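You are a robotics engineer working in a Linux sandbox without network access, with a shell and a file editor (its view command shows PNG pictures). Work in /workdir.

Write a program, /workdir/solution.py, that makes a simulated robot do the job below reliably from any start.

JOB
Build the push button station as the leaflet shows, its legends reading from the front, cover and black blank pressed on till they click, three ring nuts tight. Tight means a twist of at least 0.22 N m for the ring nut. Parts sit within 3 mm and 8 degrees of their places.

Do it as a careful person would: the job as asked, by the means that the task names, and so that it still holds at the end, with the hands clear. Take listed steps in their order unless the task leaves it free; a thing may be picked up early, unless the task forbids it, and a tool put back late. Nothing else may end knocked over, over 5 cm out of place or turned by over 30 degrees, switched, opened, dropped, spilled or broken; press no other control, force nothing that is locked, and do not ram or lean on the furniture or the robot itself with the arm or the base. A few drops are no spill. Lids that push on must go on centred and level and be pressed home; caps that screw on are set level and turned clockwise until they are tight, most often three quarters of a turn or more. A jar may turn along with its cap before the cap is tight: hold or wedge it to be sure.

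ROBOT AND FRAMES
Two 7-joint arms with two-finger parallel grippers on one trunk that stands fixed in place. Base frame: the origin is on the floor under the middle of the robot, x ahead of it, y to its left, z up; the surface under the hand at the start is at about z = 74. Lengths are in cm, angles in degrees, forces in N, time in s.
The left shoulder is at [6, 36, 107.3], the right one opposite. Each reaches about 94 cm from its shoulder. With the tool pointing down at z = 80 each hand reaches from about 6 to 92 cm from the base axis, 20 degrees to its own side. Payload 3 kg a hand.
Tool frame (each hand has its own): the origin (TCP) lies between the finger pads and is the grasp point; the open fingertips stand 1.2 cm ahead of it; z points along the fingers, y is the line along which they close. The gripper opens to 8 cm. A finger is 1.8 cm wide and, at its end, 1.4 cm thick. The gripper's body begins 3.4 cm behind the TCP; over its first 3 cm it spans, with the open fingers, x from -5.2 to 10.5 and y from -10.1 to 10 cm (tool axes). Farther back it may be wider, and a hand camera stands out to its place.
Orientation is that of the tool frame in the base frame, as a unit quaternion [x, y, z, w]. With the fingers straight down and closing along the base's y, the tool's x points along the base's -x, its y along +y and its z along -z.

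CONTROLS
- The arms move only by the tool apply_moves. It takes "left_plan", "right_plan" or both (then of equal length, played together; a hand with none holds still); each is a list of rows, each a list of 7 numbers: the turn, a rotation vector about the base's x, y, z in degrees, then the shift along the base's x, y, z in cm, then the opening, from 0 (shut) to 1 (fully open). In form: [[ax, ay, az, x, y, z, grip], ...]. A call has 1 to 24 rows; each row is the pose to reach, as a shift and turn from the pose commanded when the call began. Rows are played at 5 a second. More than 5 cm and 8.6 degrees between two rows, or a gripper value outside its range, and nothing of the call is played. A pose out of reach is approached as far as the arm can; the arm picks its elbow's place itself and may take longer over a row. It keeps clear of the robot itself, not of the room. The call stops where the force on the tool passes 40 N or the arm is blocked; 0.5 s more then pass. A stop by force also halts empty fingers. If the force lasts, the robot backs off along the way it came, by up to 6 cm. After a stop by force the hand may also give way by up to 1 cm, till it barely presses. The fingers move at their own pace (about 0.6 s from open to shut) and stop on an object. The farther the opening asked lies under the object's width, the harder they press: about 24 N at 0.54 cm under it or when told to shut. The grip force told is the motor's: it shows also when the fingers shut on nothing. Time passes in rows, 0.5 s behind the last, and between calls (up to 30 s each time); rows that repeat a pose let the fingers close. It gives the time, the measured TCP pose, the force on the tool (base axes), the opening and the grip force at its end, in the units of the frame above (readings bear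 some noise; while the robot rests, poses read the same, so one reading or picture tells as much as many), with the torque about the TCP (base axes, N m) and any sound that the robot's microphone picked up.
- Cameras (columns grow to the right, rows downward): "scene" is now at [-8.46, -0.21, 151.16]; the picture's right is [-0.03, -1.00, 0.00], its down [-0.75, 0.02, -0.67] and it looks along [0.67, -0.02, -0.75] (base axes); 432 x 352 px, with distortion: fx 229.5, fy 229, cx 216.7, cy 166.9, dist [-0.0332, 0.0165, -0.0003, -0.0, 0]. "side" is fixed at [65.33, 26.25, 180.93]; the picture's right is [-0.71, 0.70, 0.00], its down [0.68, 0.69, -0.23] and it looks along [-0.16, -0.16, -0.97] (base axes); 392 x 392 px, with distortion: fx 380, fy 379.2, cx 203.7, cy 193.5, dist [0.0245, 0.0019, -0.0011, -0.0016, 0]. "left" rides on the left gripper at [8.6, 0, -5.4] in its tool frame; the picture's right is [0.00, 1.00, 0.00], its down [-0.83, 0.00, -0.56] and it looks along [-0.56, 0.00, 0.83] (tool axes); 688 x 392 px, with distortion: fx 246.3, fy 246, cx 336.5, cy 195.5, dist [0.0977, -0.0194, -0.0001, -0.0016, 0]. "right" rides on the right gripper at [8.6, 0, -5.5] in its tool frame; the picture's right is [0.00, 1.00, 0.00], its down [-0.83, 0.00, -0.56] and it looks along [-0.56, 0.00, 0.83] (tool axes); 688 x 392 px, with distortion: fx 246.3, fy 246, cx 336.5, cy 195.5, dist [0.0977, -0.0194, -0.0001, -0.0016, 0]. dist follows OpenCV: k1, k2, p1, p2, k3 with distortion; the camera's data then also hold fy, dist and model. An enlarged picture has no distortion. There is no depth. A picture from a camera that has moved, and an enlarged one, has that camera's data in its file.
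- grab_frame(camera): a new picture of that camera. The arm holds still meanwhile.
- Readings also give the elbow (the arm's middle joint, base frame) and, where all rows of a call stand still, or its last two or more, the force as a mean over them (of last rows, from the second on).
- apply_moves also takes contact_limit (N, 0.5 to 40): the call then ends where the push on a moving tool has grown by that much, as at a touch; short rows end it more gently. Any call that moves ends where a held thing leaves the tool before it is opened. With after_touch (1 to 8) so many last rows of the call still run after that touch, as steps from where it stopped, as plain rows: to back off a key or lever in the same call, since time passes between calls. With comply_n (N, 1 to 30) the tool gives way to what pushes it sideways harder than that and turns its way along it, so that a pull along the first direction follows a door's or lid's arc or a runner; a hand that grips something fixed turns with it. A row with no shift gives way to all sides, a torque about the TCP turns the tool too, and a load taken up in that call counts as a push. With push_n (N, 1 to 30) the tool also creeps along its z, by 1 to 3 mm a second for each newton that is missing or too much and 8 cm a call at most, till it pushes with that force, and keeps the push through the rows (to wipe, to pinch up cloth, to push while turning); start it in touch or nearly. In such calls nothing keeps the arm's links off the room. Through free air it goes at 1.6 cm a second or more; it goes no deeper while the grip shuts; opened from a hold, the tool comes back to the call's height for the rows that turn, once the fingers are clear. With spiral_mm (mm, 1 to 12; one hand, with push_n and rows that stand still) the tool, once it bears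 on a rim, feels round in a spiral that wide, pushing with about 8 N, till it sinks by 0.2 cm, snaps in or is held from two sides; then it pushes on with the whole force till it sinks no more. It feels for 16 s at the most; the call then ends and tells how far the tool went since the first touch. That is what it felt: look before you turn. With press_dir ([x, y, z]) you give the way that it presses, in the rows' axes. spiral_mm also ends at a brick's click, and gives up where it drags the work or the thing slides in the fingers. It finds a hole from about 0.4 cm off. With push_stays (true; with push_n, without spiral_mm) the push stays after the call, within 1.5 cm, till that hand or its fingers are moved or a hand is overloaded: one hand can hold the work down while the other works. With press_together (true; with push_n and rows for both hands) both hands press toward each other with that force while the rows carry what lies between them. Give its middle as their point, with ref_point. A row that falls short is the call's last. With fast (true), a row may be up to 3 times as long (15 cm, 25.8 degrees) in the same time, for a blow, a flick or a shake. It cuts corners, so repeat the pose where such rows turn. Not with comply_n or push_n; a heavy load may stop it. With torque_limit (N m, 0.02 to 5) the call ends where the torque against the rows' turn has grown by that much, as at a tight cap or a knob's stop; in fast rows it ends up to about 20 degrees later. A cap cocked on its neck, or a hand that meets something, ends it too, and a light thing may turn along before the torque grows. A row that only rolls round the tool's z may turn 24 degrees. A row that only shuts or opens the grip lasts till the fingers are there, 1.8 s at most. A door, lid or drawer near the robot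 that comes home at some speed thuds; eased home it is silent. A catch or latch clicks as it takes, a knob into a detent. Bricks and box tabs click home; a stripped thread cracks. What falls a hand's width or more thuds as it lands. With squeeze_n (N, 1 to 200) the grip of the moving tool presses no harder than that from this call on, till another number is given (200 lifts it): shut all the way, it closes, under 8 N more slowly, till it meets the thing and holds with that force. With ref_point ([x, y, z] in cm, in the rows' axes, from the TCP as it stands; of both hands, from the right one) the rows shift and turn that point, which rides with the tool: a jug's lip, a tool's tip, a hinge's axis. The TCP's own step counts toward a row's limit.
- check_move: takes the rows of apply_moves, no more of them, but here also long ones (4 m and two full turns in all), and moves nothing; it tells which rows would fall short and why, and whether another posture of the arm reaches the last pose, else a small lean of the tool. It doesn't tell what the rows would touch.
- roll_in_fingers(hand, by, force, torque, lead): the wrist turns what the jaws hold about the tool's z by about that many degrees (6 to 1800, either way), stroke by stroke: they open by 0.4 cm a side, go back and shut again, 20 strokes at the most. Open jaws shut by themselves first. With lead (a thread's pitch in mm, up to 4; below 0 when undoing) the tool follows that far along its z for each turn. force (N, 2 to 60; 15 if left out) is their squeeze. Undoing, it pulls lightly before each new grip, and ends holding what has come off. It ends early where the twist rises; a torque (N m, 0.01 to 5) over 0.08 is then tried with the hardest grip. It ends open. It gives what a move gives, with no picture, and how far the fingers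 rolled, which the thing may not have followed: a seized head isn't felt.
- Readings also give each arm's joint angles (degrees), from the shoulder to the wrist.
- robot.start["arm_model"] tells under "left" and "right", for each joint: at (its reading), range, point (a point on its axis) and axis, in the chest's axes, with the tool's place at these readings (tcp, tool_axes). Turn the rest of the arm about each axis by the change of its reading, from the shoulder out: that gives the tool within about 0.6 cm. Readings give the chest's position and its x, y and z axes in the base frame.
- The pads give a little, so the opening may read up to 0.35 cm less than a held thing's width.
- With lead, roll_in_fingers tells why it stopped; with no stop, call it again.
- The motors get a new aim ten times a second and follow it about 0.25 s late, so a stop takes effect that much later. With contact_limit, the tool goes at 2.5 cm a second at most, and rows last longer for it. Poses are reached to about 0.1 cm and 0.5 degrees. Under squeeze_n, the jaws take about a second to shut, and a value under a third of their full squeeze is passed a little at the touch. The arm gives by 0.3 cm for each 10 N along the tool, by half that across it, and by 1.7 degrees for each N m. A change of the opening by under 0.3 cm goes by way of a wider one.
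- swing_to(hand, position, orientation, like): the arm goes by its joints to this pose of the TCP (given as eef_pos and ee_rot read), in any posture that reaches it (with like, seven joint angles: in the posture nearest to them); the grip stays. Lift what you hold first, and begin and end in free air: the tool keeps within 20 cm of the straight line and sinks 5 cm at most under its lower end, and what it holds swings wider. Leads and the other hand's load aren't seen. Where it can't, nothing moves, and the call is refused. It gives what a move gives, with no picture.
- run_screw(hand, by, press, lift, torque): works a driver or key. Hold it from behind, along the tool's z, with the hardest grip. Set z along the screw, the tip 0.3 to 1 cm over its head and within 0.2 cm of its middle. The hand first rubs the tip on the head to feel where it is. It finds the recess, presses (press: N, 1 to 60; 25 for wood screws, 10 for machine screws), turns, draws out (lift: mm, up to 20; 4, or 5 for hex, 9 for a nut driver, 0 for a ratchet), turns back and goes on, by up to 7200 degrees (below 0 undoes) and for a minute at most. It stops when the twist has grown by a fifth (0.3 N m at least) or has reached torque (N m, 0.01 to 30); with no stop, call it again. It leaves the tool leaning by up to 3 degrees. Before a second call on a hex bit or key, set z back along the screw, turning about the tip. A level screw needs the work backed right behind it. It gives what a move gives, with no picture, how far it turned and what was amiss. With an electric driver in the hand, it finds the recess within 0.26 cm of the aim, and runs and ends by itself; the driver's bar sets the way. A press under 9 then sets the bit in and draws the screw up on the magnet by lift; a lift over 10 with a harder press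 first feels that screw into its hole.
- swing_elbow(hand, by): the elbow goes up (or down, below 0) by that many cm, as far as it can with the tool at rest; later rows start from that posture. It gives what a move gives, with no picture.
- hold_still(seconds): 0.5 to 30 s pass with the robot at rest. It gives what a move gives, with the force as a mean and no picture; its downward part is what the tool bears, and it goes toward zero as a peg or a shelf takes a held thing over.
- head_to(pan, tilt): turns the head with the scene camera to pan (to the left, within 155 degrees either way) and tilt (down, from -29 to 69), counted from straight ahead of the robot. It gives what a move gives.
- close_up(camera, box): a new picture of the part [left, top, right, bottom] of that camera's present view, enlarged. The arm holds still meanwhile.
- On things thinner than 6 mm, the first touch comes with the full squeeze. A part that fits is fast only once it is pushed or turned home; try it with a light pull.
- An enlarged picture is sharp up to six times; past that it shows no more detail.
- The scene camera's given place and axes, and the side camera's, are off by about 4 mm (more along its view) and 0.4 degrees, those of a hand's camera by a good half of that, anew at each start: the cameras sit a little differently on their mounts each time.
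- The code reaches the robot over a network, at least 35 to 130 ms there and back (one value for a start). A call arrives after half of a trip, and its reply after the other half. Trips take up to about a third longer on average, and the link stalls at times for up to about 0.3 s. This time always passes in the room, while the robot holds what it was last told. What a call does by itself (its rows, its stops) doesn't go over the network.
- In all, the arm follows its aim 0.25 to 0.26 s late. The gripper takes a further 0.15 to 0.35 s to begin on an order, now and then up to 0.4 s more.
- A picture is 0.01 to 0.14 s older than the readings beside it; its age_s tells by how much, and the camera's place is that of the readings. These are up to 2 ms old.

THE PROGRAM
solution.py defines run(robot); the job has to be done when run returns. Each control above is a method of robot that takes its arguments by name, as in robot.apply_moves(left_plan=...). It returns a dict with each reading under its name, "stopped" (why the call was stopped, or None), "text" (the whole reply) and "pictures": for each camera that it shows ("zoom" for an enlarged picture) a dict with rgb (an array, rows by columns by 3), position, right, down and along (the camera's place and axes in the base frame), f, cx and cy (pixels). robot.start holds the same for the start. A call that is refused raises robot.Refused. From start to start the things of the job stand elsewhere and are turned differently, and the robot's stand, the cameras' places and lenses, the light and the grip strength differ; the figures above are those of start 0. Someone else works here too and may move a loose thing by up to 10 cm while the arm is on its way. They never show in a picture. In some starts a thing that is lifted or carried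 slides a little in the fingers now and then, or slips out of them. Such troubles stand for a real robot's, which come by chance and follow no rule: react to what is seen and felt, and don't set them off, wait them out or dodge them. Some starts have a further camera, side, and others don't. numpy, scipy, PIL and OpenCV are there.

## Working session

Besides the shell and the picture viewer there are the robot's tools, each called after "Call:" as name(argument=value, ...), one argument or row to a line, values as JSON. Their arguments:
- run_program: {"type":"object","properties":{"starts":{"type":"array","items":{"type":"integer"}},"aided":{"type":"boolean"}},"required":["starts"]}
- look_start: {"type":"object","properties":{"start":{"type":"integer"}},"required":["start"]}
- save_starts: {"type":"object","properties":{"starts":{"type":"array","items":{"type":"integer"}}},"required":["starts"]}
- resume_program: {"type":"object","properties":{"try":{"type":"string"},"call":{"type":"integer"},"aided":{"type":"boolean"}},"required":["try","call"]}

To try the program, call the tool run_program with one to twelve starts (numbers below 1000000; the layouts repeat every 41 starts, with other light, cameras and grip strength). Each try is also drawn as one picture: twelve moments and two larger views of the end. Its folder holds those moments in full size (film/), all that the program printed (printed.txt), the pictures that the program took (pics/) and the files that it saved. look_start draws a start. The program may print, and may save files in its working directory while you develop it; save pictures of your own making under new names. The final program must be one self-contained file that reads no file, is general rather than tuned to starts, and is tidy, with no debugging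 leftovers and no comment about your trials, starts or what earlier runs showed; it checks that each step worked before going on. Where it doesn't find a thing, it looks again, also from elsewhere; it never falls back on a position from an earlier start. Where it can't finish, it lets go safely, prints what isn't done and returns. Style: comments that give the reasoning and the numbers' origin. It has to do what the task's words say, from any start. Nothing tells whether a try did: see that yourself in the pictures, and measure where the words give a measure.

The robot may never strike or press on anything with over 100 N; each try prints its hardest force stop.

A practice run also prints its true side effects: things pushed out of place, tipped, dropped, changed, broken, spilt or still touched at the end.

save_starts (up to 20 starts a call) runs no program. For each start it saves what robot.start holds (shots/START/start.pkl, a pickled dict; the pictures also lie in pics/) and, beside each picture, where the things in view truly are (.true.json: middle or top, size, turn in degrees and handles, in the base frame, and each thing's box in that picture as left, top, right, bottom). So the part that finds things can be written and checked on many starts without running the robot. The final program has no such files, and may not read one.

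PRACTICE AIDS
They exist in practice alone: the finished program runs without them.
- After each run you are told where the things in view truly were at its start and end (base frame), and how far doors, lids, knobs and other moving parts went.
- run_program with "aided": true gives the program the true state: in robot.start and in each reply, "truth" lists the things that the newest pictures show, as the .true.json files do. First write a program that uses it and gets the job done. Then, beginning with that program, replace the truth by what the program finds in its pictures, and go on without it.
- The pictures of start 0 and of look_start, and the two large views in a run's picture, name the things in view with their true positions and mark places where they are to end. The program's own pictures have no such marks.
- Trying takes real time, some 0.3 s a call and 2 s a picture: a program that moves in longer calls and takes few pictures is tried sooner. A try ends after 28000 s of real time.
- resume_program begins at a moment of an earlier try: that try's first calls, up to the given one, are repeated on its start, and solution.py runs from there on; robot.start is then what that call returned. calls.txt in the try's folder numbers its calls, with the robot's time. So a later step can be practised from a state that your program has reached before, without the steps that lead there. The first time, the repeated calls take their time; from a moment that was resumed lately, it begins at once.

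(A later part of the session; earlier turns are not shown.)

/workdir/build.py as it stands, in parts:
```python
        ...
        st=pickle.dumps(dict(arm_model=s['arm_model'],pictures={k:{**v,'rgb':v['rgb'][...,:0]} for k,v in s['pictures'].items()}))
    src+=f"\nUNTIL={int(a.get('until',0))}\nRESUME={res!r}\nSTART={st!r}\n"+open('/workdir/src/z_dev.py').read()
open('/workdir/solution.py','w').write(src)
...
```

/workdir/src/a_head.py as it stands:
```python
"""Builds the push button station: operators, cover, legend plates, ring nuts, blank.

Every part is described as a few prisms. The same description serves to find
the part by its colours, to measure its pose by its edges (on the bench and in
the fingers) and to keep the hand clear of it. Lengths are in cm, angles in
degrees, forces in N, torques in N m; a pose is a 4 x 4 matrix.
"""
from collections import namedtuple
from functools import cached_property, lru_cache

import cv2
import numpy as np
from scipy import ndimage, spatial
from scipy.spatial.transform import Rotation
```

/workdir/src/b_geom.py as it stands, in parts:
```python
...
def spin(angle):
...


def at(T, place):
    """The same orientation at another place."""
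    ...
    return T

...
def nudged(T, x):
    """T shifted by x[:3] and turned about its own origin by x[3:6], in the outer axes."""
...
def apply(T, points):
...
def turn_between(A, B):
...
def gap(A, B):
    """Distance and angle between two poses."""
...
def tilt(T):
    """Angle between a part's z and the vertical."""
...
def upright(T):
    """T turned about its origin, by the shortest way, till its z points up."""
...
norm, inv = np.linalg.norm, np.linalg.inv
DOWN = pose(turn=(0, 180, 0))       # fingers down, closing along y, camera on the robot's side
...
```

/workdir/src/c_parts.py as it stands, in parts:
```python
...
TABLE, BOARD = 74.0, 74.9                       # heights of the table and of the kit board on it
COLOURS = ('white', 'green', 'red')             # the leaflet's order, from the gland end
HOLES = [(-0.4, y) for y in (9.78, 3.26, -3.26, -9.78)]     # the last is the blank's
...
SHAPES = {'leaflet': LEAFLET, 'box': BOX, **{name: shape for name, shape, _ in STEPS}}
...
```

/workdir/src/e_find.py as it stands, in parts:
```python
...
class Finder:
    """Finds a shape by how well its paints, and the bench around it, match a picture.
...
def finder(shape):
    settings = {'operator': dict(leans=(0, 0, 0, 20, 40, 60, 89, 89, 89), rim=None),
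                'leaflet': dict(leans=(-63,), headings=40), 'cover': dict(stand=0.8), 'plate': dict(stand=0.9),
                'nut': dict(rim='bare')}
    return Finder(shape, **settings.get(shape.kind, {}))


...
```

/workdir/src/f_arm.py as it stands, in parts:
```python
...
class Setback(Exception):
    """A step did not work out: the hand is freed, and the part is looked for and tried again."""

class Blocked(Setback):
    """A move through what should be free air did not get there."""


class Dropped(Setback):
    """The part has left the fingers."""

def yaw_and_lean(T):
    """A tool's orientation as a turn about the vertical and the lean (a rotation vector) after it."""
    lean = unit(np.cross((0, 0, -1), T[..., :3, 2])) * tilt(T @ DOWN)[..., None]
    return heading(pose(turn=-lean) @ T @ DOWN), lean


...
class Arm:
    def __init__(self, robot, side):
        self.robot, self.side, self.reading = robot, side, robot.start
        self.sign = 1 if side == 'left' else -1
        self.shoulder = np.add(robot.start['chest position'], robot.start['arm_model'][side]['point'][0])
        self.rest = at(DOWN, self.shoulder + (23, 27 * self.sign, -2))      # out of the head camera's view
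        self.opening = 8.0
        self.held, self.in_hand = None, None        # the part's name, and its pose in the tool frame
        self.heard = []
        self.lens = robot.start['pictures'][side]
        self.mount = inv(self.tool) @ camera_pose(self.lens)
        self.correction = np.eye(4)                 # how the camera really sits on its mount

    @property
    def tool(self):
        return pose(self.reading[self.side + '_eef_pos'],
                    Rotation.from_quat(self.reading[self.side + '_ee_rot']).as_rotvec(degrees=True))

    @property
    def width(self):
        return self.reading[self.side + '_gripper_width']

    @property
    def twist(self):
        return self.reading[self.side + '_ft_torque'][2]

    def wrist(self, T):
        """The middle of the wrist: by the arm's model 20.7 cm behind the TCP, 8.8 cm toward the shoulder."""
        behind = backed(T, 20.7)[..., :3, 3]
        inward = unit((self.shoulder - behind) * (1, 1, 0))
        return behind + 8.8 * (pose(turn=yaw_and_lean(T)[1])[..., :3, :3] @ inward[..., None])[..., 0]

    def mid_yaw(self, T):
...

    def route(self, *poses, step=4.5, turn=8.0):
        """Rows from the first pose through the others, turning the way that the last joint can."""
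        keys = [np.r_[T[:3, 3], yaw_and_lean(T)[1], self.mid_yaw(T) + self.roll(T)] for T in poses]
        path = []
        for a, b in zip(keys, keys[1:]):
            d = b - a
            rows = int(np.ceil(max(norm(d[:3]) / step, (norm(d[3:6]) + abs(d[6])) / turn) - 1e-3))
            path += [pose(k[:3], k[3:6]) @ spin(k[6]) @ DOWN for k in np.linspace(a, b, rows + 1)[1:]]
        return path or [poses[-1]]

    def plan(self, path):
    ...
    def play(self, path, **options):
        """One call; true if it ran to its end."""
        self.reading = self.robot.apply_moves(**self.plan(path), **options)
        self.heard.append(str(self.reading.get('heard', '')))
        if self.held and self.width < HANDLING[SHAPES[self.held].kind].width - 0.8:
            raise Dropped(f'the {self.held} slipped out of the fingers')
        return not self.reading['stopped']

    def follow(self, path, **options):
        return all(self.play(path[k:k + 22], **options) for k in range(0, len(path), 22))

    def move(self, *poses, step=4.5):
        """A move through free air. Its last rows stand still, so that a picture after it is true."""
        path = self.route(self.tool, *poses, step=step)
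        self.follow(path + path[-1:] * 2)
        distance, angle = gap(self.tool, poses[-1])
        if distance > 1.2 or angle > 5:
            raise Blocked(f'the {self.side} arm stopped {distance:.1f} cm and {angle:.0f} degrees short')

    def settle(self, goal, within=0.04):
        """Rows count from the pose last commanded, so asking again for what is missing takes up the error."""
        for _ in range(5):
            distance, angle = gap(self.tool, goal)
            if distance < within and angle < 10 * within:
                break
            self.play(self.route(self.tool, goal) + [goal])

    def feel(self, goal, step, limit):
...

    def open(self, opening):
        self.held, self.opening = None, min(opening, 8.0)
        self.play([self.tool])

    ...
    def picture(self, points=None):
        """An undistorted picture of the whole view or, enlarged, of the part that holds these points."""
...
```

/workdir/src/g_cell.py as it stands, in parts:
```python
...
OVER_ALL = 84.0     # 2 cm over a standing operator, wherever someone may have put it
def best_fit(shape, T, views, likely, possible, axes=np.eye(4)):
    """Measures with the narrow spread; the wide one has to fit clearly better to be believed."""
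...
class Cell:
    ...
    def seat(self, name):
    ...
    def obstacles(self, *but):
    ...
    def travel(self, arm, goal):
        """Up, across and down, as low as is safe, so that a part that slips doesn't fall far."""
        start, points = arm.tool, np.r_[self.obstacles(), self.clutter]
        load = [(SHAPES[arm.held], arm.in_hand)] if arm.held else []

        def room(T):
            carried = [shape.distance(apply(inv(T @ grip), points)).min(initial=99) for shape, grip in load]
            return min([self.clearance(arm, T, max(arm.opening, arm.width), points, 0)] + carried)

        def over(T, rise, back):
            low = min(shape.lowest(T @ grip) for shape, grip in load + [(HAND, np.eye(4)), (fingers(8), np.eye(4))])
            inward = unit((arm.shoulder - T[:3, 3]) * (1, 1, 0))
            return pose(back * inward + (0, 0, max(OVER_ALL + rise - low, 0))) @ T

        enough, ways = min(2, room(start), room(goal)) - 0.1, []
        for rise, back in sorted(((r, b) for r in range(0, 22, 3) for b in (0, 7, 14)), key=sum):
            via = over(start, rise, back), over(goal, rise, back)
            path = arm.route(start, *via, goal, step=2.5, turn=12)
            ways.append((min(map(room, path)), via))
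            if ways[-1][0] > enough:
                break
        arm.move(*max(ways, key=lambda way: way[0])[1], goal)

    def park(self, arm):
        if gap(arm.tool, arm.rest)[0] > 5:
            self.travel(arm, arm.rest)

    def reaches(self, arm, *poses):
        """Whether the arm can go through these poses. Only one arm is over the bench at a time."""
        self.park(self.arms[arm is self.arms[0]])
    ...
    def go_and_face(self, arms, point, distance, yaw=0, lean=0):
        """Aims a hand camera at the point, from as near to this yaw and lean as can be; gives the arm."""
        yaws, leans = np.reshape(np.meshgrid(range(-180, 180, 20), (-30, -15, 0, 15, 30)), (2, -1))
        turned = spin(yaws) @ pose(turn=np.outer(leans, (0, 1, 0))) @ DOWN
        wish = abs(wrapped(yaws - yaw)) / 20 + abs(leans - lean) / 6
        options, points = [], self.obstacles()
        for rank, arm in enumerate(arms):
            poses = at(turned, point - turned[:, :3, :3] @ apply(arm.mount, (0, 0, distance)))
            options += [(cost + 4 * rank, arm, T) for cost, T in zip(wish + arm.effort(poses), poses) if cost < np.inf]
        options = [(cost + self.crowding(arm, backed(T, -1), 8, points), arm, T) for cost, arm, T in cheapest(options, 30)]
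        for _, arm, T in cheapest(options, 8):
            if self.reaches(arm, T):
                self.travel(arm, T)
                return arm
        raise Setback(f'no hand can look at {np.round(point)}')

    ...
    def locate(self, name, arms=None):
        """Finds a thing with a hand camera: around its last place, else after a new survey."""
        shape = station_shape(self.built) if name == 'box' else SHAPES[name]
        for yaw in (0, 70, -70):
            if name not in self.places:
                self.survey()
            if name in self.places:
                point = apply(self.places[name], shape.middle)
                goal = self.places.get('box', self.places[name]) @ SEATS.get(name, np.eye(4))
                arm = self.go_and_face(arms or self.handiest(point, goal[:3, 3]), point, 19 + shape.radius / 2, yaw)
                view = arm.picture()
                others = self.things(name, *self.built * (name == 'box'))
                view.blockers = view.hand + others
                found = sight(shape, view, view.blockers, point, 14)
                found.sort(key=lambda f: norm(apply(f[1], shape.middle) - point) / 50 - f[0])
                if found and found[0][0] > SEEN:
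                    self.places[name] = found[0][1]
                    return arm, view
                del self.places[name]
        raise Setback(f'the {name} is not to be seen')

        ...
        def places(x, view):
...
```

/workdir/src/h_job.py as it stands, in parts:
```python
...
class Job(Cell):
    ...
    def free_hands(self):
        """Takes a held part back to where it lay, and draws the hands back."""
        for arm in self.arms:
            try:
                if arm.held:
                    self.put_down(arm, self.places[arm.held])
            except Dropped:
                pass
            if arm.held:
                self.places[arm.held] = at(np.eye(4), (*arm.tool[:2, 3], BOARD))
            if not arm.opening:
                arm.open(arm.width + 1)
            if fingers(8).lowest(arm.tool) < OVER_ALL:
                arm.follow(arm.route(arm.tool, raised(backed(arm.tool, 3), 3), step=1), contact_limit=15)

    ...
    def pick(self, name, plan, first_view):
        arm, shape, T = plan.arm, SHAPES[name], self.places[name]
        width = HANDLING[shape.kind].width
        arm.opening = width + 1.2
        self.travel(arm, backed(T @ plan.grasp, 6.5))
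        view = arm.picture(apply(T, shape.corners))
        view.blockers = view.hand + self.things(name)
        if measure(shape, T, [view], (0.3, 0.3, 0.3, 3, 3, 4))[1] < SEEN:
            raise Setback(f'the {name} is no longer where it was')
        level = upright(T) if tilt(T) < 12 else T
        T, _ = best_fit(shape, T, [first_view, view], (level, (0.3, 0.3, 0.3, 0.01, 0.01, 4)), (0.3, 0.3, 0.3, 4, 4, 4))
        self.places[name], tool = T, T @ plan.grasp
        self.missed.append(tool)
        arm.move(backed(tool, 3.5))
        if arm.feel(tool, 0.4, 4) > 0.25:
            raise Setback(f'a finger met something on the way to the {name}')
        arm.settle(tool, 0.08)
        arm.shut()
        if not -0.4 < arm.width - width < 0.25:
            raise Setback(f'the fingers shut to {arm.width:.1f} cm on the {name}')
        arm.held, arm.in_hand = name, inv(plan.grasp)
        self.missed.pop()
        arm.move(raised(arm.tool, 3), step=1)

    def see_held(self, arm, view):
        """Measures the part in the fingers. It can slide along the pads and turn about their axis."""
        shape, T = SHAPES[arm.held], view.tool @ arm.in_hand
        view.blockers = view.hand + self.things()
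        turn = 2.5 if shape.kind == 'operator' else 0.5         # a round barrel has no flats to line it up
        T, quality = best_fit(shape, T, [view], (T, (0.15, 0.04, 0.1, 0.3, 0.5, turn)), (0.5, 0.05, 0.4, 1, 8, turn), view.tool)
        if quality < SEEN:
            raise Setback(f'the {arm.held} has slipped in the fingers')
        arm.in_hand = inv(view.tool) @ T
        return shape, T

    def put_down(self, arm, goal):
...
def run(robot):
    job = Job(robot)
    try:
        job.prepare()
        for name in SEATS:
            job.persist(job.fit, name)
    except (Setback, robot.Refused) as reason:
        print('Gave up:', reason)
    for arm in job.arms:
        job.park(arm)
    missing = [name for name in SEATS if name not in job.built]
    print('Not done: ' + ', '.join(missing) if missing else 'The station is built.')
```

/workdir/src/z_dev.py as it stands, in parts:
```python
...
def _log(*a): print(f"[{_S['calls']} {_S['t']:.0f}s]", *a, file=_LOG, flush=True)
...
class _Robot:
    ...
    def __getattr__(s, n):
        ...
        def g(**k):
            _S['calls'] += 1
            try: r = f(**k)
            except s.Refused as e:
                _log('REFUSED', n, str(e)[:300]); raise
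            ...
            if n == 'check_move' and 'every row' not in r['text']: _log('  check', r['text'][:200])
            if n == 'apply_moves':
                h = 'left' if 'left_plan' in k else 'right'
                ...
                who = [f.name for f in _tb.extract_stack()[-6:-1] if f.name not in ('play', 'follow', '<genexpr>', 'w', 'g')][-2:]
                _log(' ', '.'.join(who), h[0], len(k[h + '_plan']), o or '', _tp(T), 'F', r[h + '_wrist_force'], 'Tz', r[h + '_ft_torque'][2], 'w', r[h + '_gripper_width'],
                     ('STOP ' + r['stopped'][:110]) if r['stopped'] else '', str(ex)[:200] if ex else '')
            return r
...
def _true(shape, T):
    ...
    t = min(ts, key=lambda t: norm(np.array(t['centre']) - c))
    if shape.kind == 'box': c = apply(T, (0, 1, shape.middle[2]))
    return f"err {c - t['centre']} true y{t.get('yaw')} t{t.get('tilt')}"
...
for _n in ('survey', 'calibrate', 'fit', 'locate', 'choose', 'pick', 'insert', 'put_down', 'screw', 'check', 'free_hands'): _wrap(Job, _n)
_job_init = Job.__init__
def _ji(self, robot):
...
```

```bash
cd /workdir; tail -n +22 runs/016_start2/log.txt | cut -c1-235 | head -150
```

```text
[16 35s]   travel.move l 16  [51.07 -7.03 87.58] y-0.4 l30.0 F [-0.1, 0.1, -0.2] Tz -0.02 w 8.02  
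[19 38s]   travel.move l 11  [45.71 -8.94 87.63] y40.1 l0.3 F [-0.4, -0.4, 0.1] Tz 0.02 w 8.02  
[20 38s]   calib [5, 6, 7, 8] [ 0.16  0.04 -0.18 -0.07  0.11  0.12 -0.04  0.19  0.16] q0.67
[20 38s] CALIBRATE right (wall 38)
[20 38s] LOCATE box  (wall 38)
[21 43s]   travel.move l 19  [ 29.12  63.02 105.32] y-0.2 l0.2 F [0.0, -0.5, 0.0] Tz 0.0 w 8.02  
[23 47s]   travel.move r 16  [41.85 -6.96 93.24] y0.0 l0.0 F [0.9, -0.1, -0.6] Tz 0.0 w 7.98  
[24 47s]   sight#15 box v9 [0.44, 0.44] [48.16 -8.58 74.95] h-0.4 t0.0 err [ 0.17 -0.58  0.02] true y-90.0 t0
[26 51s]   travel.move r 7  [46.09 -5.84 87.92] y-39.9 l0.1 F [-0.4, -0.4, 0.5] Tz 0.05 w 7.98  
[29 54s]   travel.move r 11  [51.43 -7.58 87.74] y-0.2 l30.3 F [-0.5, 0.7, -0.1] Tz 0.03 w 7.98  
[32 58s]   travel.move r 16  [ 47.65 -10.11  88.02] y80.2 l0.2 F [0.0, -0.4, -1.1] Tz -0.03 w 7.98  
[33 58s]   calib [9, 10, 11, 12] [-0.18  0.53  0.29  0.36 -0.09 -0.29  0.16  0.19 -0.2 ] q0.72
[33 58s] FIT white operator (wall 52)
[33 58s] LOCATE white operator (wall 52)
[34 62s]   travel.move r 16  [ 29.03 -63.14 105.21] y0.1 l0.3 F [-0.3, -0.1, -0.1] Tz 0.01 w 7.98  
[36 66s]   travel.move l 19  [31.48 -9.62 89.19] y0.1 l0.0 F [0.1, 0.0, -0.4] Tz 0.02 w 8.02  
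[37 66s]   sight#16 white operator v13 [0.39, 0.1, 0.09, 0.02] [34.1  -9.3  74.81] h68.1 t0.6 err [ 0.13  0.02 -0.09] true y158.0 t0
[37 66s] CHOOSE white operator left (wall 58)
[38 66s]   plan left pick [34.14 -9.27 79.9 ] y-111.9 l0.6 place [47.6   1.73 80.66] y-0.1 l0.0 FINAL
[38 66s] PICK white operator   (wall 59)
[39 72s]   travel.move l 17  [34.16 -9.13 86.28] y-111.8 l0.8 F [0.8, 0.5, -0.5] Tz -0.05 w 4.18  
[40 72s]   fit#17 pick white operator v[14] q0.68 d[-0.1  -0.    0.18] r[ 0.25 -0.48  0.57] -> [34.03 -9.29 74.99] h68.7 t0.1 err [0.03 0.02 0.09] true y158.0 t0
[40 72s]   fit#18 best_fit white operator v[13, 14] q0.68 d[-0.07  0.02  0.18] r[-0.    0.    0.34] -> [34.02 -9.28 74.99] h68.4 t0.0 err [0.02 0.02 0.09] true y158.0 t0
[40 72s]   fit#19 best_fit white operator v[13, 14] q0.68 d[-0.1  -0.    0.19] r[ 0.25 -0.41  0.33] -> [34.02 -9.28 75.  ] h68.4 t0.1 err [0.02 0.02 0.1 ] true y158.0 t0
[41 73s]   pick.move l 3  [34.07 -9.2  83.53] y-111.8 l0.2 F [-0.4, 1.7, -0.4] Tz 0.01 w 4.18  
[42 76s]   pick.feel l 9 {'contact_limit': 4} [34.06 -9.41 80.21] y-111.3 l0.2 F [-0.5, -1.0, 0.1] Tz 0.02 w 4.18  
[43 76s]   pick.settle l 2  [33.97 -9.29 80.16] y-111.8 l0.5 F [-0.2, -0.4, 0.4] Tz -0.01 w 4.18  
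[44 78s]   pick.settle l 2  [34.07 -9.3  80.05] y-111.8 l0.4 F [-0.3, 0.6, -0.5] Tz -0.01 w 4.18  
[45 79s]   pick.shut l 1  [34.05 -9.3  80.06] y-111.3 l0.4 F [0.5, -0.6, 0.1] Tz 0.0 w 2.98  
[46 81s]   pick.move l 5  [34.06 -9.35 83.02] y-111.3 l0.4 F [-0.6, 0.9, -0.2] Tz -0.01 w 2.98  
[46 81s] INSERT white operator  (wall 69)
[47 85s]   travel.move l 19  [47.53  1.82 86.5 ] y-0.1 l0.1 F [-0.3, -0.7, -2.3] Tz -0.03 w 2.98  
[48 85s]   fit#20 best_fit white operator v[15] q0.67 d[-0.13  0.03  0.04] r[ 0.14 -0.16  0.06] -> [47.65  1.85 81.39] h179.8 t0.2 err [ 0.14  0.06 -0.01] true y-90.0 t0
[48 85s]   fit#21 best_fit white operator v[15] q0.67 d[-0.13  0.03  0.04] r[ 0.24 -0.19  0.2 ] -> [47.66  1.84 81.39] h179.6 t0.4 err [ 0.15  0.06 -0.01] true y-90.0 t0
[48 85s]   fit#22 see_station box v[15] q0.68 d[0.06 0.05 0.04] r[-0.   -0.    0.09] -> [48.03 -8.   74.98] h-0.1 t0.0 err [ 0.03 -0.    0.06] true y-90.0 t0
[49 87s]   lower.move l 3  [47.51  1.71 86.58] y-0.1 l0.3 F [-0.3, 0.4, -2.1] Tz 0.01 w 2.98  
[50 90s]   lower.feel l 12 {'contact_limit': 4} [47.58  1.72 82.07] y-0.1 l0.0 F [0.3, -0.3, -2.1] Tz -0.01 w 2.98  
[51 91s]   lower.settle l 2  [47.58  1.72 82.03] y-0.1 l0.6 F [0.0, -0.9, -0.9] Tz 0.03 w 2.98  
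[52 92s]   lower.settle l 2  [47.46  1.71 82.12] y0.3 l0.5 F [-0.7, -0.4, -1.4] Tz 0.0 w 2.98  
[53 93s]   lower.settle l 2  [47.51  1.74 82.06] y-0.1 l0.0 F [0.5, -0.5, -1.5] Tz -0.01 w 2.98  
[54 96s]   lower.feel l 14 {'contact_limit': 4} [47.56  1.81 80.67] y-0.1 l0.5 F [2.1, -1.4, -0.4] Tz -0.01 w 2.98 STOP stopped in row 14 (left hand): the force on the tool changed by as much as was asked; the commanded pose now l 
[55 98s]   let_go.open l 1  [47.59  1.73 80.67] y-0.1 l0.5 F [0.5, 0.1, -0.2] Tz -0.03 w 3.74  
[56 99s]   insert.let_go l 5  [47.47  1.75 84.13] y-0.1 l0.5 F [0.0, -0.4, -0.6] Tz 0.01 w 3.74  
[57 100s]   let_go.move l 3  [47.49  1.69 87.16] y-0.1 l0.5 F [0.2, 0.7, -0.6] Tz 0.0 w 3.74  
[57 100s] CHECK white operator left (wall 86)
[58 100s]   fit#23 see_station box v[16] q0.70 d[-0.    0.    0.06] r[-0.   -0.   -0.03] -> [48.03 -8.   74.96] h-0.1 t0.0 err [0.03 0.   0.03] true y-90.0 t0
[58 100s]   fit#24 best_fit white operator v[16] q0.57 d[-0.11 -0.01  0.06] r[ 0.38  0.43 -1.09] -> [47.51  1.8  75.58] h178.9 t0.6 err [0.03 0.08 0.08] true y-90.0 t0
[58 100s]   fit#25 best_fit white operator v[16] q0.58 d[-0.2  -0.    0.16] r[ 0.75  0.94 -1.01] -> [47.39  1.83 75.68] h178.9 t1.2 err [-0.05  0.08  0.18] true y-90.0 t0
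[58 100s] FIT green operator (wall 87)
[58 100s] LOCATE green operator (wall 87)
[59 105s]   travel.move l 17  [ 29.04  62.94 105.34] y0.1 l0.4 F [-0.5, 0.4, -0.4] Tz -0.01 w 3.74  
[61 109s]   travel.move r 20  [34.68 13.77 90.18] y-0.0 l0.3 F [0.5, 0.3, 0.1] Tz -0.01 w 7.98  
[62 109s]   sight#26 green operator v17 [0.49] [37.54 14.22 74.83] h52.7 t0.3 err [ 0.03 -0.08 -0.07] true y52.0 t0
[62 109s] CHOOSE green operator right (wall 93)
[63 109s]   plan right pick [37.52 14.22 79.92] y142.7 l0.3 place [47.64 -4.74 80.61] y89.9 l0.0 FINAL
[63 109s] PICK green operator   (wall 94)
[64 115s]   travel.move r 20  [37.5  14.32 86.45] y142.8 l0.1 F [0.5, -0.1, 0.1] Tz 0.0 w 4.2  
[65 115s]   fit#27 pick green operator v[18] q0.73 d[-0.08  0.03  0.09] r[-0.18  0.42 -0.74] -> [37.43 14.24 74.92] h51.9 t0.3 err [-0.06 -0.05  0.02] true y52.0 t0
[65 115s]   fit#28 best_fit green operator v[17, 18] q0.67 d[-0.09  0.03  0.11] r[-0.    0.   -1.01] -> [37.45 14.25 74.94] h51.7 t0.0 err [-0.05 -0.05  0.04] true y52.0 t0
[65 115s]   fit#29 best_fit green operator v[17, 18] q0.68 d[-0.08  0.02  0.11] r[-0.16  0.43 -0.68] -> [37.44 14.23 74.94] h52.0 t0.3 err [-0.05 -0.06  0.04] true y52.0 t0
[66 116s]   pick.move r 3  [37.47 14.35 83.66] y141.7 l0.1 F [1.0, -0.7, 0.4] Tz 0.0 w 4.2  
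[67 119s]   pick.feel r 10 {'contact_limit': 4} [37.5  14.21 79.9 ] y141.7 l0.1 F [-0.5, 0.2, 0.0] Tz -0.04 w 4.2  
[68 120s]   pick.settle r 2  [37.48 14.24 80.04] y141.4 l0.2 F [0.1, -0.6, -0.4] Tz -0.01 w 4.2  
[69 121s]   pick.shut r 1  [37.48 14.25 80.05] y141.4 l0.2 F [0.5, 0.7, 0.0] Tz -0.01 w 2.96  
[70 123s]   pick.move r 5  [37.48 14.22 83.06] y141.4 l0.2 F [0.3, -0.5, -0.5] Tz 0.0 w 0.0  
[70 123s] SETBACK Dropped the green operator slipped out of the fingers
[70 123s] FREE_HANDS (wall 103)
[70 123s] PUT_DOWN right  (wall 103)
[71 124s]   travel.move r 7  [37.45 14.19 83.12] y141.4 l0.3 F [-0.1, -0.8, -0.3] Tz 0.04 w 0.0 STOP stopped in row 1 (right hand): the held thing left the tool; the commanded pose is now the measured one 
[71 124s] SETBACK Dropped the green operator slipped out of the fingers
[72 125s]   free_hands.open r 1  [37.48 14.22 83.06] y141.4 l0.2 F [0.3, -0.3, 0.4] Tz 0.0 w 0.99  
[73 128s]   free_hands r 6 {'contact_limit': 15} [37.4  14.24 89.07] y141.4 l0.2 F [-1.1, 0.5, 0.4] Tz -0.02 w 0.99  
[73 128s] FIT green operator (wall 106)
[73 128s] LOCATE green operator (wall 106)
[75 132s]   travel.move r 20  [34.23 14.26 90.28] y0.2 l0.3 F [0.2, -0.4, 0.4] Tz -0.01 w 0.99  
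[76 132s]   sight#30 green operator v19 [0.48] [37.47 14.07 74.85] h-37.2 t0.3 err [ 0.06 -0.13 -0.05] true y52.0 t0
[76 132s] CHOOSE green operator right (wall 110)
[77 132s]   plan right pick [37.45 14.07 79.94] y142.8 l0.3 place [47.64 -4.74 80.61] y89.9 l0.0 FINAL
[77 132s] PICK green operator   (wall 111)
[78 138s]   travel.move r 20  [37.41 14.06 86.5 ] y142.6 l0.3 F [0.4, 0.5, 0.2] Tz -0.03 w 4.19  
[79 138s]   fit#31 pick green operator v[20] q0.74 d[-0.06  0.03  0.05] r[-0.27  0.39 -0.68] -> [37.39 14.08 74.9 ] h-37.9 t0.3 err [ 0.   -0.11 -0.  ] true y52.0 t0
[79 138s]   fit#32 best_fit green operator v[19, 20] q0.69 d[-0.06  0.02  0.07] r[-0.    0.   -0.93] -> [37.41 14.09 74.92] h-38.1 t0.0 err [ 0.01 -0.11  0.02] true y52.0 t0
[79 138s]   fit#33 best_fit green operator v[19, 20] q0.69 d[-0.05  0.02  0.07] r[-0.25  0.44 -0.52] -> [37.4  14.07 74.92] h-37.7 t0.3 err [ 0.01 -0.12  0.02] true y52.0 t0
[80 140s]   pick.move r 3  [37.46 14.1  83.59] y142.1 l0.3 F [0.3, 0.1, -0.3] Tz -0.01 w 4.19  
[81 142s]   pick.feel r 9 {'contact_limit': 4} [37.43 14.16 79.86] y141.8 l0.1 F [0.0, -0.7, 1.0] Tz 0.0 w 4.19  
[82 143s]   pick.settle r 2  [37.43 14.05 79.93] y141.8 l0.1 F [-0.2, -0.5, -0.2] Tz -0.02 w 4.19  
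[83 144s]   pick.settle r 2  [37.41 14.05 80.05] y141.8 l0.1 F [-1.0, -0.9, 0.8] Tz 0.03 w 4.19  
[84 146s]   pick.shut r 1  [37.41 14.06 80.06] y141.8 l0.1 F [-0.3, 0.4, -0.1] Tz 0.01 w 2.97  
[85 147s]   pick.move r 5  [37.4  14.03 83.14] y141.8 l0.1 F [-0.8, 0.0, -0.9] Tz 0.02 w 2.97  
[85 147s] INSERT green operator  (wall 122)
[86 150s]   travel.move r 13  [47.57 -4.83 86.75] y90.1 l0.3 F [-0.5, -0.3, -0.9] Tz 0.02 w 2.97  
[87 150s]   fit#34 best_fit green operator v[21] q0.74 d[-0.12 -0.07  0.03] r[ 0.09  0.17 -0.66] -> [47.56 -4.8  81.65] h-89.2 t0.5 err [-0.04  0.02 -0.05] true y0.0 t1
[87 150s]   fit#35 best_fit green operator v[21] q0.75 d[-0.12 -0.08  0.04] r[ 0.21  0.24 -0.31] -> [47.58 -4.8  81.65] h-89.6 t0.6 err [-0.04  0.03 -0.05] true y0.0 t1
[87 150s]   fit#36 see_station station v[21] q0.80 d[-0.07 -0.04  0.  ] r[-0.    0.   -0.08] -> [47.97 -8.03 74.9 ] h-0.2 t0.0 err [-0.03 -0.03  1.79] true y-90.0 t0
[88 152s]   lower.move r 3  [47.51 -4.83 86.68] y89.1 l0.5 F [-0.1, -1.0, -1.9] Tz 0.03 w 2.97  
[89 155s]   lower.feel r 12 {'contact_limit': 4} [47.57 -4.95 81.94] y89.0 l0.4 F [-0.6, -0.5, -1.8] Tz -0.01 w 2.97  
[90 156s]   lower.settle r 2  [47.44 -4.81 82.01] y89.4 l0.2 F [-0.1, -0.5, -0.8] Tz -0.03 w 2.97  
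[91 157s]   lower.settle r 2  [47.55 -4.88 82.08] y89.4 l0.2 F [0.6, -0.3, -1.5] Tz -0.02 w 2.97  
[92 158s]   lower.settle r 2  [47.43 -4.92 82.04] y88.9 l0.5 F [-0.2, -0.1, -1.5] Tz 0.01 w 2.97  
[93 159s]   lower.settle r 2  [47.54 -4.88 82.07] y89.4 l0.2 F [-0.2, 0.0, -1.3] Tz -0.01 w 2.97  
[94 160s]   lower.settle r 2  [47.53 -4.89 82.01] y89.4 l0.2 F [-0.4, -0.2, -0.9] Tz -0.03 w 2.97  
[95 163s]   lower.feel r 13 {'contact_limit': 4} [47.5  -4.85 80.65] y89.2 l0.5 F [0.2, 0.6, 0.1] Tz 0.03 w 2.97 STOP stopped in row 13 (right hand): the force on the tool changed by as much as was asked; the commanded pose now  
[96 164s]   let_go.open r 1  [47.51 -4.95 80.66] y89.2 l0.5 F [0.7, 0.4, 0.3] Tz 0.04 w 3.74  
[97 166s]   insert.let_go r 5  [47.44 -5.04 84.12] y89.2 l0.5 F [-0.7, 0.4, 0.1] Tz -0.01 w 3.74  
[98 167s]   let_go.move r 3  [47.38 -4.92 87.05] y89.2 l0.5 F [0.4, -0.3, 0.4] Tz -0.02 w 3.74  
[98 167s] CHECK green operator right (wall 141)
[99 167s]   fit#37 see_station station v[22] q0.74 d[ 0.02 -0.   -0.  ] r[-0.   -0.    0.09] -> [47.98 -8.04 74.9 ] h-0.1 t0.0 err [-0.01 -0.04  1.78] true y-90.0 t0
[99 167s]   fit#38 best_fit green operator v[22] q0.65 d[-0.01 -0.06  0.02] r[ 0.24  0.17 -1.07] -> [47.57 -4.82 75.54] h-91.2 t0.3 err [-0.02 -0.04  0.04] true y-1.0 t0
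[99 167s]   fit#39 best_fit green operator v[22] q0.65 d[-0.02 -0.08  0.08] r[ 0.75  0.3  -1.07] -> [47.55 -4.81 75.6 ] h-91.2 t0.8 err [-0.03 -0.05  0.1 ] true y-1.0 t0
[99 167s] FIT red operator (wall 142)
[99 167s] LOCATE red operator (wall 142)
[100 171s]   travel.move r 17  [ 29.13 -63.21 105.43] y-0.2 l0.2 F [0.0, 0.2, 0.7] Tz -0.03 w 3.74  
[102 175s]   travel.move l 13  [51.5  24.31 90.08] y0.3 l0.1 F [-0.3, -0.1, -0.6] Tz 0.0 w 3.74  
[103 175s]   sight#40 red operator v23 [0.53] [54.78 25.13 74.73] h-77.9 t0.5 err [ 0.15  0.03 -0.17] true y-167.0 t0
[103 175s] CHOOSE red operator left (wall 147)
[104 175s]   check left hand would fall short: row 4, 5 (row 4: joint 1 at its end (1 is at the shoulder); short by 1.2 cm and 0.0 degrees; another posture of the arm reaches the last pose)
[105 175s]   check left hand would fall short: row 5, 6 (row 5: joint 1, 7 at its end (1 is at the shoulder); short by 8.2 cm and 136.0 degrees; another posture of the arm reaches the last pose)
[106 175s]   check left hand would fall short: row 5, 6 (row 5: joint 1 at its end (1 is at the shoulder); short by 1.2 cm and 3.0 degrees; another posture of the arm reaches the last pose)
[107 175s]   check left hand would fall short: row 4, 5 (row 4: joint 1 at its end (1 is at the shoulder); short by 1.0 cm and 1.0 degrees; another posture of the arm reaches the last pose)
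[108 175s]   check left hand would fall short: row 5, 6 (row 5: joint 1 at its end (1 is at the shoulder); short by 1.1 cm and 3.0 degrees; another posture of the arm reaches the last pose)
[109 175s]   check left hand would fall short: row 5, 6 (row 5: joint 1 at its end (1 is at the shoulder); short by 1.2 cm and 3.0 degrees; another posture of the arm reaches the last pose)
[110 175s]   check left hand would fall short: row 4, 5 (row 4: joint 1 at its end (1 is at the shoulder); short by 0.9 cm and 0.0 degrees; another posture of the arm reaches the last pose)
[111 175s]   check left hand would fall short: row 4, 5 (row 4: joint 1 at its end (1 is at the shoulder); short by 1.2 cm and 2.0 degrees; another posture of the arm reaches the last pose)
[112 175s]   check left hand would fall short: row 5, 6 (row 5: joint 1 at its end (1 is at the shoulder); short by 1.2 cm and 0.0 degrees; another posture of the arm reaches the last pose)
[113 175s]   check left hand would fall short: row 5, 6 (row 5: joint 1 at its end (1 is at the shoulder); short by 1.2 cm and 2.0 degrees; another posture of the arm reaches the last pose)
[114 175s]   check left hand would fall short: row 6, 7 (row 6: joint 1, 7 at its end (1 is at the shoulder); short by 5.9 cm and 140.0 degrees; another posture of the arm reaches the last pose)
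[115 175s]   check left hand would fall short: row 4, 5 (row 4: joint 1 at its end (1 is at the shoulder); short by 1.0 cm and 0.0 degrees; another posture of the arm reaches the last pose)
[116 175s]   check left hand would fall short: row 5, 6 (row 5: joint 1 at its end (1 is at the shoulder); short by 1.1 cm and 0.0 degrees; another posture of the arm reaches the last pose)
[117 175s]   check left hand would fall short: row 5, 6 (row 5: joint 1 at its end (1 is at the shoulder); short by 1.1 cm and 2.0 degrees; another posture of the arm reaches the last pose)
[118 175s]   check left hand would fall short: row 6, 7 (row 6: joint 1 at its end (1 is at the shoulder); short by 1.2 cm and 6.0 degrees; another posture of the arm reaches the last pose)
[119 175s]   plan left pick [54.74 25.14 79.82] y-77.9 l0.5 place [49.   18.   79.99] y-90.0 l0.0 STOPOVER
[119 175s] PICK red operator   (wall 158)
[120 183s]   travel.move l 12  [54.75 25.24 86.38] y-78.3 l0.5 F [0.5, 0.3, 0.3] Tz -0.02 w 4.16  
[121 183s]   fit#41 pick red operator v[24] q0.60 d[-0.14 -0.03  0.23] r[0.21 0.39 0.76] -> [54.62 25.11 74.95] h-77.1 t0.2 err [0.01 0.01 0.05] true y-167.0 t0
[121 183s]   fit#42 best_fit red operator v[23, 24] q0.62 d[-0.17 -0.01  0.24] r[ 0.   -0.    0.56] -> [54.61 25.11 74.96] h-77.3 t0.0 err [0.01 0.01 0.06] true y-167.0 t0
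[121 183s]   fit#43 best_fit red operator v[23, 24] q0.63 d[-0.14 -0.02  0.24] r[0.23 0.28 0.66] -> [54.63 25.12 74.96] h-77.2 t0.3 err [0.02 0.02 0.06] true y-167.0 t0
[122 184s]   pick.move l 3  [54.53 25.12 83.55] y-77.3 l0.2 F [0.4, 0.0, -0.6] Tz 0.01 w 4.16  
[123 186s]   pick.feel l 9 {'contact_limit': 4} [54.6  25.1  79.91] y-77.3 l0.2 F [-0.2, -0.2, -0.1] Tz -0.02 w 4.16  
[124 187s]   pick.settle l 2  [54.61 25.08 80.14] y-77.3 l0.4 F [0.2, 0.7, 0.3] Tz -0.03 w 4.16  
[125 188s]   pick.settle l 2  [54.64 25.14 80.01] y-77.3 l0.2 F [-0.4, 0.1, -0.6] Tz 0.02 w 4.16  
[126 190s]   pick.shut l 1  [54.63 25.14 80.01] y-77.3 l0.2 F [-0.2, -0.7, 0.2] Tz 0.0 w 2.96  
[127 191s]   pick.move l 5  [54.69 25.17 83.05] y-77.3 l0.2 F [0.0, -0.3, -1.5] Tz -0.01 w 2.96  
[127 191s] PUT_DOWN left  (wall 166)
[128 194s]   travel.move l 9  [49.08 17.93 83.  ] y-89.7 l0.3 F [-0.7, 0.2, 0.2] Tz 0.0 w 0.02 STOP stopped in row 9 (left hand): the held thing left the tool; the commanded pose is now the measured one 
[128 194s] SETBACK Dropped the red operator slipped out of the fingers
[128 194s] FREE_HANDS (wall 168)
[128 194s] PUT_DOWN left  (wall 168)
[129 196s]   travel.move l 9  [54.54 25.12 83.15] y-77.4 l0.1 F [0.0, -0.2, -0.7] Tz 0.01 w 0.02  
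[129 196s] SETBACK Dropped the red operator slipped out of the fingers
[130 198s]   free_hands.open l 1  [54.54 25.12 83.15] y-77.4 l0.1 F [0.4, 0.3, 0.3] Tz 0.02 w 1.0  
```

```bash
cd /workdir; tail -n +172 runs/016_start2/log.txt | cut -c1-235 | head -32; head -5 runs/016_start2/calls.txt | cut -c1-300
```

```text
[131 200s]   free_hands l 6 {'contact_limit': 15} [54.65 25.22 89.07] y-77.5 l0.1 F [-0.2, -0.3, 0.1] Tz -0.04 w 1.0  
[131 200s] FIT red operator (wall 172)
[131 200s] LOCATE red operator (wall 172)
[133 204s]   travel.move l 12  [51.22 25.03 90.11] y0.1 l0.3 F [0.1, 0.0, -0.6] Tz 0.0 w 1.0  
[134 204s]   sight#44 red operator v25 [0.41] [47.37 17.38 76.5 ] h177.9 t87.7 err [ 0.07 -0.06 -0.16] true y179.0 t88
[134 204s] CHOOSE red operator left (wall 174)
[135 210s]   travel.move l 13  [ 28.69  62.95 105.11] y0.0 l0.2 F [0.8, -0.6, 0.0] Tz 0.01 w 1.0  
[136 210s]   plan right pick [42.22 17.47 76.71] y-1.0 l17.7 place [46.   18.   80.05] y150.0 l70.0 STOPOVER
[136 210s] PICK red operator   (wall 180)
[137 215s]   travel.move r 22  [40.14 17.58 82.84] y-0.9 l17.6 F [-0.2, 0.2, 0.3] Tz 0.02 w 4.13  
[138 215s]   fit#45 pick red operator v[26] q0.77 d[-0.04  0.02  0.19] r[-0.08 -0.31  0.35] -> [47.33 17.42 76.71] h-179.9 t88.0 err [ 0.03 -0.04  0.03] true y179.0 t88
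[138 215s]   fit#46 best_fit red operator v[25, 26] q0.68 d[-0.02  0.02  0.18] r[-0.   -0.    0.36] -> [47.34 17.43 76.68] h178.2 t87.7 err [ 0.05 -0.04  0.02] true y179.0 t88
[138 215s]   fit#47 best_fit red operator v[25, 26] q0.70 d[-0.01  0.02  0.18] r[-0.09 -0.37  0.38] -> [47.36 17.43 76.7 ] h-179.4 t88.0 err [ 0.06 -0.04  0.02] true y179.0 t88
[139 216s]   pick.move r 3  [41.18 17.53 80.27] y-0.9 l17.7 F [-0.1, 0.4, 0.8] Tz -0.01 w 4.13  
[140 219s]   pick.feel r 9 {'contact_limit': 4} [42.41 17.34 76.92] y-0.5 l17.6 F [0.4, 0.0, 0.5] Tz -0.03 w 4.13  
[141 220s]   pick.settle r 2  [42.15 17.5  76.92] y-0.3 l17.6 F [0.3, -0.5, -0.4] Tz 0.0 w 4.13  
[142 221s]   pick.shut r 1  [42.15 17.48 76.92] y-0.3 l17.6 F [-0.7, 0.5, 0.5] Tz 0.0 w 2.96  
[143 223s]   pick.move r 5  [42.11 17.53 79.88] y-0.5 l17.6 F [-0.4, -0.1, -0.7] Tz -0.02 w 2.96  
[143 223s] PUT_DOWN right  (wall 190)
[144 228s]   travel.move r 22  [45.14 17.84 88.36] y115.1 l57.2 F [0.1, -0.1, -1.2] Tz 0.01 w 2.96  
[145 230s]   travel.move r 10  [45.97 18.02 83.04] y149.9 l69.8 F [0.3, -0.8, -2.0] Tz 0.01 w 2.93  
[146 234s]   put_down.feel r 17 {'contact_limit': 3} [45.93 18.03 80.2 ] y150.0 l69.8 F [0.6, -0.5, -0.1] Tz -0.02 w 2.93 STOP stopped in row 14 (right hand): the force on the tool changed by as much as was asked; the commanded pose no
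[147 235s]   let_go.open r 1  [45.81 18.02 80.18] y150.3 l70.2 F [0.1, 0.2, -0.2] Tz -0.01 w 4.23  
[148 237s]   put_down.let_go r 5  [42.98 19.63 81.41] y150.3 l70.1 F [-0.1, 0.7, -0.4] Tz 0.02 w 4.23  
[149 238s]   let_go.move r 3  [40.66 21.04 82.4 ] y150.3 l70.1 F [0.7, 0.3, 0.0] Tz -0.01 w 4.23  
[149 238s] LOCATE red operator (wall 202)
[150 242s]   travel.move r 22  [ 34.45 -24.91  97.35] y67.4 l31.5 F [0.4, 0.2, -1.1] Tz 0.04 w 4.23  
[151 242s] REFUSED apply_moves row 1 steps farther than a row can; nothing moved
[152 243s]   travel.move r 15  [ 34.55 -25.21  97.45] y66.9 l31.6 F [-0.2, -0.8, -0.2] Tz -0.01 w 4.23  
[152 243s] Traceback (most recent call last):
  File "solution.py", line 1450, in run
    try: _run(_Robot(robot))
1 3.2 s apply_moves
2 6.4 s apply_moves
3 7.5 s head_to
4 8.6 s hold_still
5 8.6 s close_up
```

```bash
cd /workdir; python3 - <<'E'
p='/workdir/src/f_arm.py'; s=open(p).read()
a=s.index('class Blocked'); b=s.index('def yaw_and_lean')
s=s[:a]+s[b:]
s=s.replace("raise Blocked(","raise Setback(")
s=s.replace('''            raise Dropped(f'the {self.held} slipped out of the fingers')
''','''            name, self.held = self.held, None
            self.lost[name] = self.tool @ self.in_hand
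            raise Setback(f'the {name} slipped out of the fingers')
''')
s=s.replace("        self.heard = []\n","        self.heard, self.lost = [], {}              # sounds; parts that slipped out, and where\n")
s=s.replace('''        return all(self.play(path[k:k + 22], **options) for k in range(0, len(path), 22))
''','''        """Plays the path call by call, as long as the arm keeps up with it."""
        return all(np.less(gap(self.tool, path[k]), (4.95, 8.55)).all() and self.play(path[k:k + 24], **options)
                   for k in range(0, len(path), 24))
''')
s=s.replace("def route(self, *poses, step=4.5, turn=8.0):","def route(self, *poses, step=4.4, turn=7.6):").replace("def move(self, *poses, step=4.5):","def move(self, *poses, step=4.4):")
s=s.replace('''            if distance < within and angle < 10 * within:
                break
            self.play(self.route(self.tool, goal) + [goal])
''','''            if distance < within and angle < 0.7:
                break
            aim = nudged(self.tool, 0.7 * np.r_[(goal - self.tool)[:3, 3], turn_between(self.tool, goal)])
            self.play(self.route(self.tool, aim) + [aim])
''')
s=s.replace('''    def open(self, opening):''','''    @property
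    def joints(self):
        return np.array(self.reading[self.side + '_joint angles'])

    def unwind(self):
        """Swings to the rest pose in a plain posture: rows alone can wind joints up to their ends."""
        x, y, _ = self.rest[:3, 3] - self.shoulder
        bearing = -self.sign * np.degrees(np.arctan2(y, x))
        self.reading = self.robot.swing_to(hand=self.side, position=[float(v) for v in self.rest[:3, 3]],
                                           orientation=[0, 1, 0, 0], like=[bearing, -25, 0, 140, 0, 65, bearing])

    def open(self, opening):''')
open(p,'w').write(s)

p='/workdir/src/g_cell.py'; s=open(p).read()
s=s.replace('''        if gap(arm.tool, arm.rest)[0] > 5:
            self.travel(arm, arm.rest)
''','''        if gap(arm.tool, arm.rest)[0] > 5:
            self.travel(arm, arm.rest)
        if abs(arm.joints[[2, 4]]).max() > 45:
            arm.unwind()
''')
s=s.replace('''        start, points = arm.tool, np.r_[self.obstacles(), self.clutter]
''','''        if tilt(arm.tool @ DOWN) > 40 > tilt(goal @ DOWN) and not arm.held and norm((goal - arm.tool)[:2, 3]) > 1:
            # The wrist comes out of a steep lean best at the spot where it went into it.
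            self.travel(arm, at(spin(yaw_and_lean(arm.tool)[0]) @ DOWN, (*arm.tool[:2, 3], OVER_ALL + 4)))
        start, points = arm.tool, np.r_[self.obstacles(), self.clutter]
''')
open(p,'w').write(s)

p='/workdir/src/h_job.py'; s=open(p).read()
a=s.index("            try:\n                if arm.held:"); b=s.index("            if not arm.opening:")
s=s[:a]+'''            if arm.held:
                with suppress(Setback):
                    self.put_down(arm, self.places[arm.held])
            while arm.lost:
                name, T = arm.lost.popitem()
                self.places[name] = at(upright(T), (*T[:2, 3], BOARD))
'''+s[b:]
s=s.replace('''        level = upright(T) if tilt(T) < 12 else T
        T, _ = best_fit(shape, T, [first_view, view], (level, (0.3, 0.3, 0.3, 0.01, 0.01, 4)), (0.3, 0.3, 0.3, 4, 4, 4))
''','''        # Most likely it stands level, on the table, on the board or on rails.
        levels = np.array([TABLE, BOARD, BOARD + RAILS.get(shape.kind, 0)])
        level = at(upright(T), (*T[:2, 3], levels[abs(levels - T[2, 3]).argmin()]))
        T, _ = best_fit(shape, T, [first_view, view], (level, (0.3, 0.3, 0.005, 0.01, 0.01, 4)), (0.3, 0.3, 0.3, 4, 4, 4))
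''')
s=s.replace("arm.held, arm.in_hand = name, inv(plan.grasp)","arm.held, arm.in_hand = name, inv(arm.tool) @ T\n        arm.in_hand[1, 3] = inv(plan.grasp)[1, 3]          # the fingers centre it")
s=s.replace("(T, (0.15, 0.04, 0.1, 0.3, 0.5, turn))","(T, (0.1, 0.04, 0.015, 0.2, 0.2, turn))")
s=s.replace('''            view = arm.picture()
            held = self.see_held(arm, view)
            if not''','''            view = arm.picture(np.r_[apply(arm.tool @ arm.in_hand, SHAPES[name].corners), apply(self.seat(name), SHAPES[name].corners)])
            held = self.see_held(arm, view)
            if not''')
s=s.replace('''    for arm in job.arms:
        job.park(arm)
''','''    for arm in job.arms:
        with suppress(Setback, robot.Refused):
            job.park(arm)
''')
open(p,'w').write(s)
p='/workdir/src/c_parts.py'; s=open(p).read()
s=s.replace("COLOURS = (","RAILS = {'cover': 0.8, 'plate': 0.9}            # heights of the rails that these lie on\nCOLOURS = (",1)
open(p,'w').write(s)
p='/workdir/src/e_find.py'; s=open(p).read()
s=s.replace("'cover': dict(stand=0.8), 'plate': dict(stand=0.9),\n                'nut'","'nut'").replace("Finder(shape, **settings","Finder(shape, stand=RAILS.get(shape.kind, 0), **settings")
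open(p,'w').write(s)
p='/workdir/src/a_head.py'; s=open(p).read()
s=s.replace("from functools","from contextlib import suppress\nfrom functools")
open(p,'w').write(s)
p='/workdir/src/z_dev.py'; s=open(p).read()
s=s.replace("""'w', r[h + '_gripper_width'],""","""'w', r[h + '_gripper_width'], ('J ' + str([round(j) for j in r[h + '_joint angles']])) if 'travel' in who else '',""")
s=s.replace("            if n == 'apply_moves':","            if n == 'swing_to': _log('  swing', k['hand'], r[k['hand'] + '_joint angles'], r['stopped'])\n            if n == 'apply_moves':")
s=s.replace("_job_init = Job.__init__","""_pic = Arm.picture
def _picture(self, points=None):
    v = _pic(self, points); d = gap(v.tool, self.tool)
    if d[0] > 0.025: _log(f'  picture v{v.n} tool differs', (v.tool - self.tool)[:3, 3], f'{d[1]:.2f}')
    return v
Arm.picture = _picture
_job_init = Job.__init__""")
s=s.replace("if shape.kind == 'box': c = apply(T, (0, 1, shape.middle[2]))","if shape.kind == 'box': c = apply(T, (0, 1, 1.9))")
s=s.replace("r['stopped'][:110]","r['stopped'][11:].replace('the force on the tool changed by as much as was asked','contact').split('; the commanded')[0][:130]")
open(p,'w').write(s)
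E
python3 build.py; cat > lg.sh <<'E'
#!/bin/bash
# lg.sh run 'from pattern' [n] : part of a log
f=$(ls -d /workdir/runs/$1*| head -1)/log.txt; [ -d /workdir/runs/$1 ] && f=/workdir/runs/$1/log.txt
awk -v p="$2" '$0~p{s=1} s' $f | sed 's/  */ /g; s/, /,/g; s/{.contact_limit.: /{c/' | cut -c1-${W:-200} | head -${3:-50}
E
chmod +x lg.sh
```

```text
1477 lines
```

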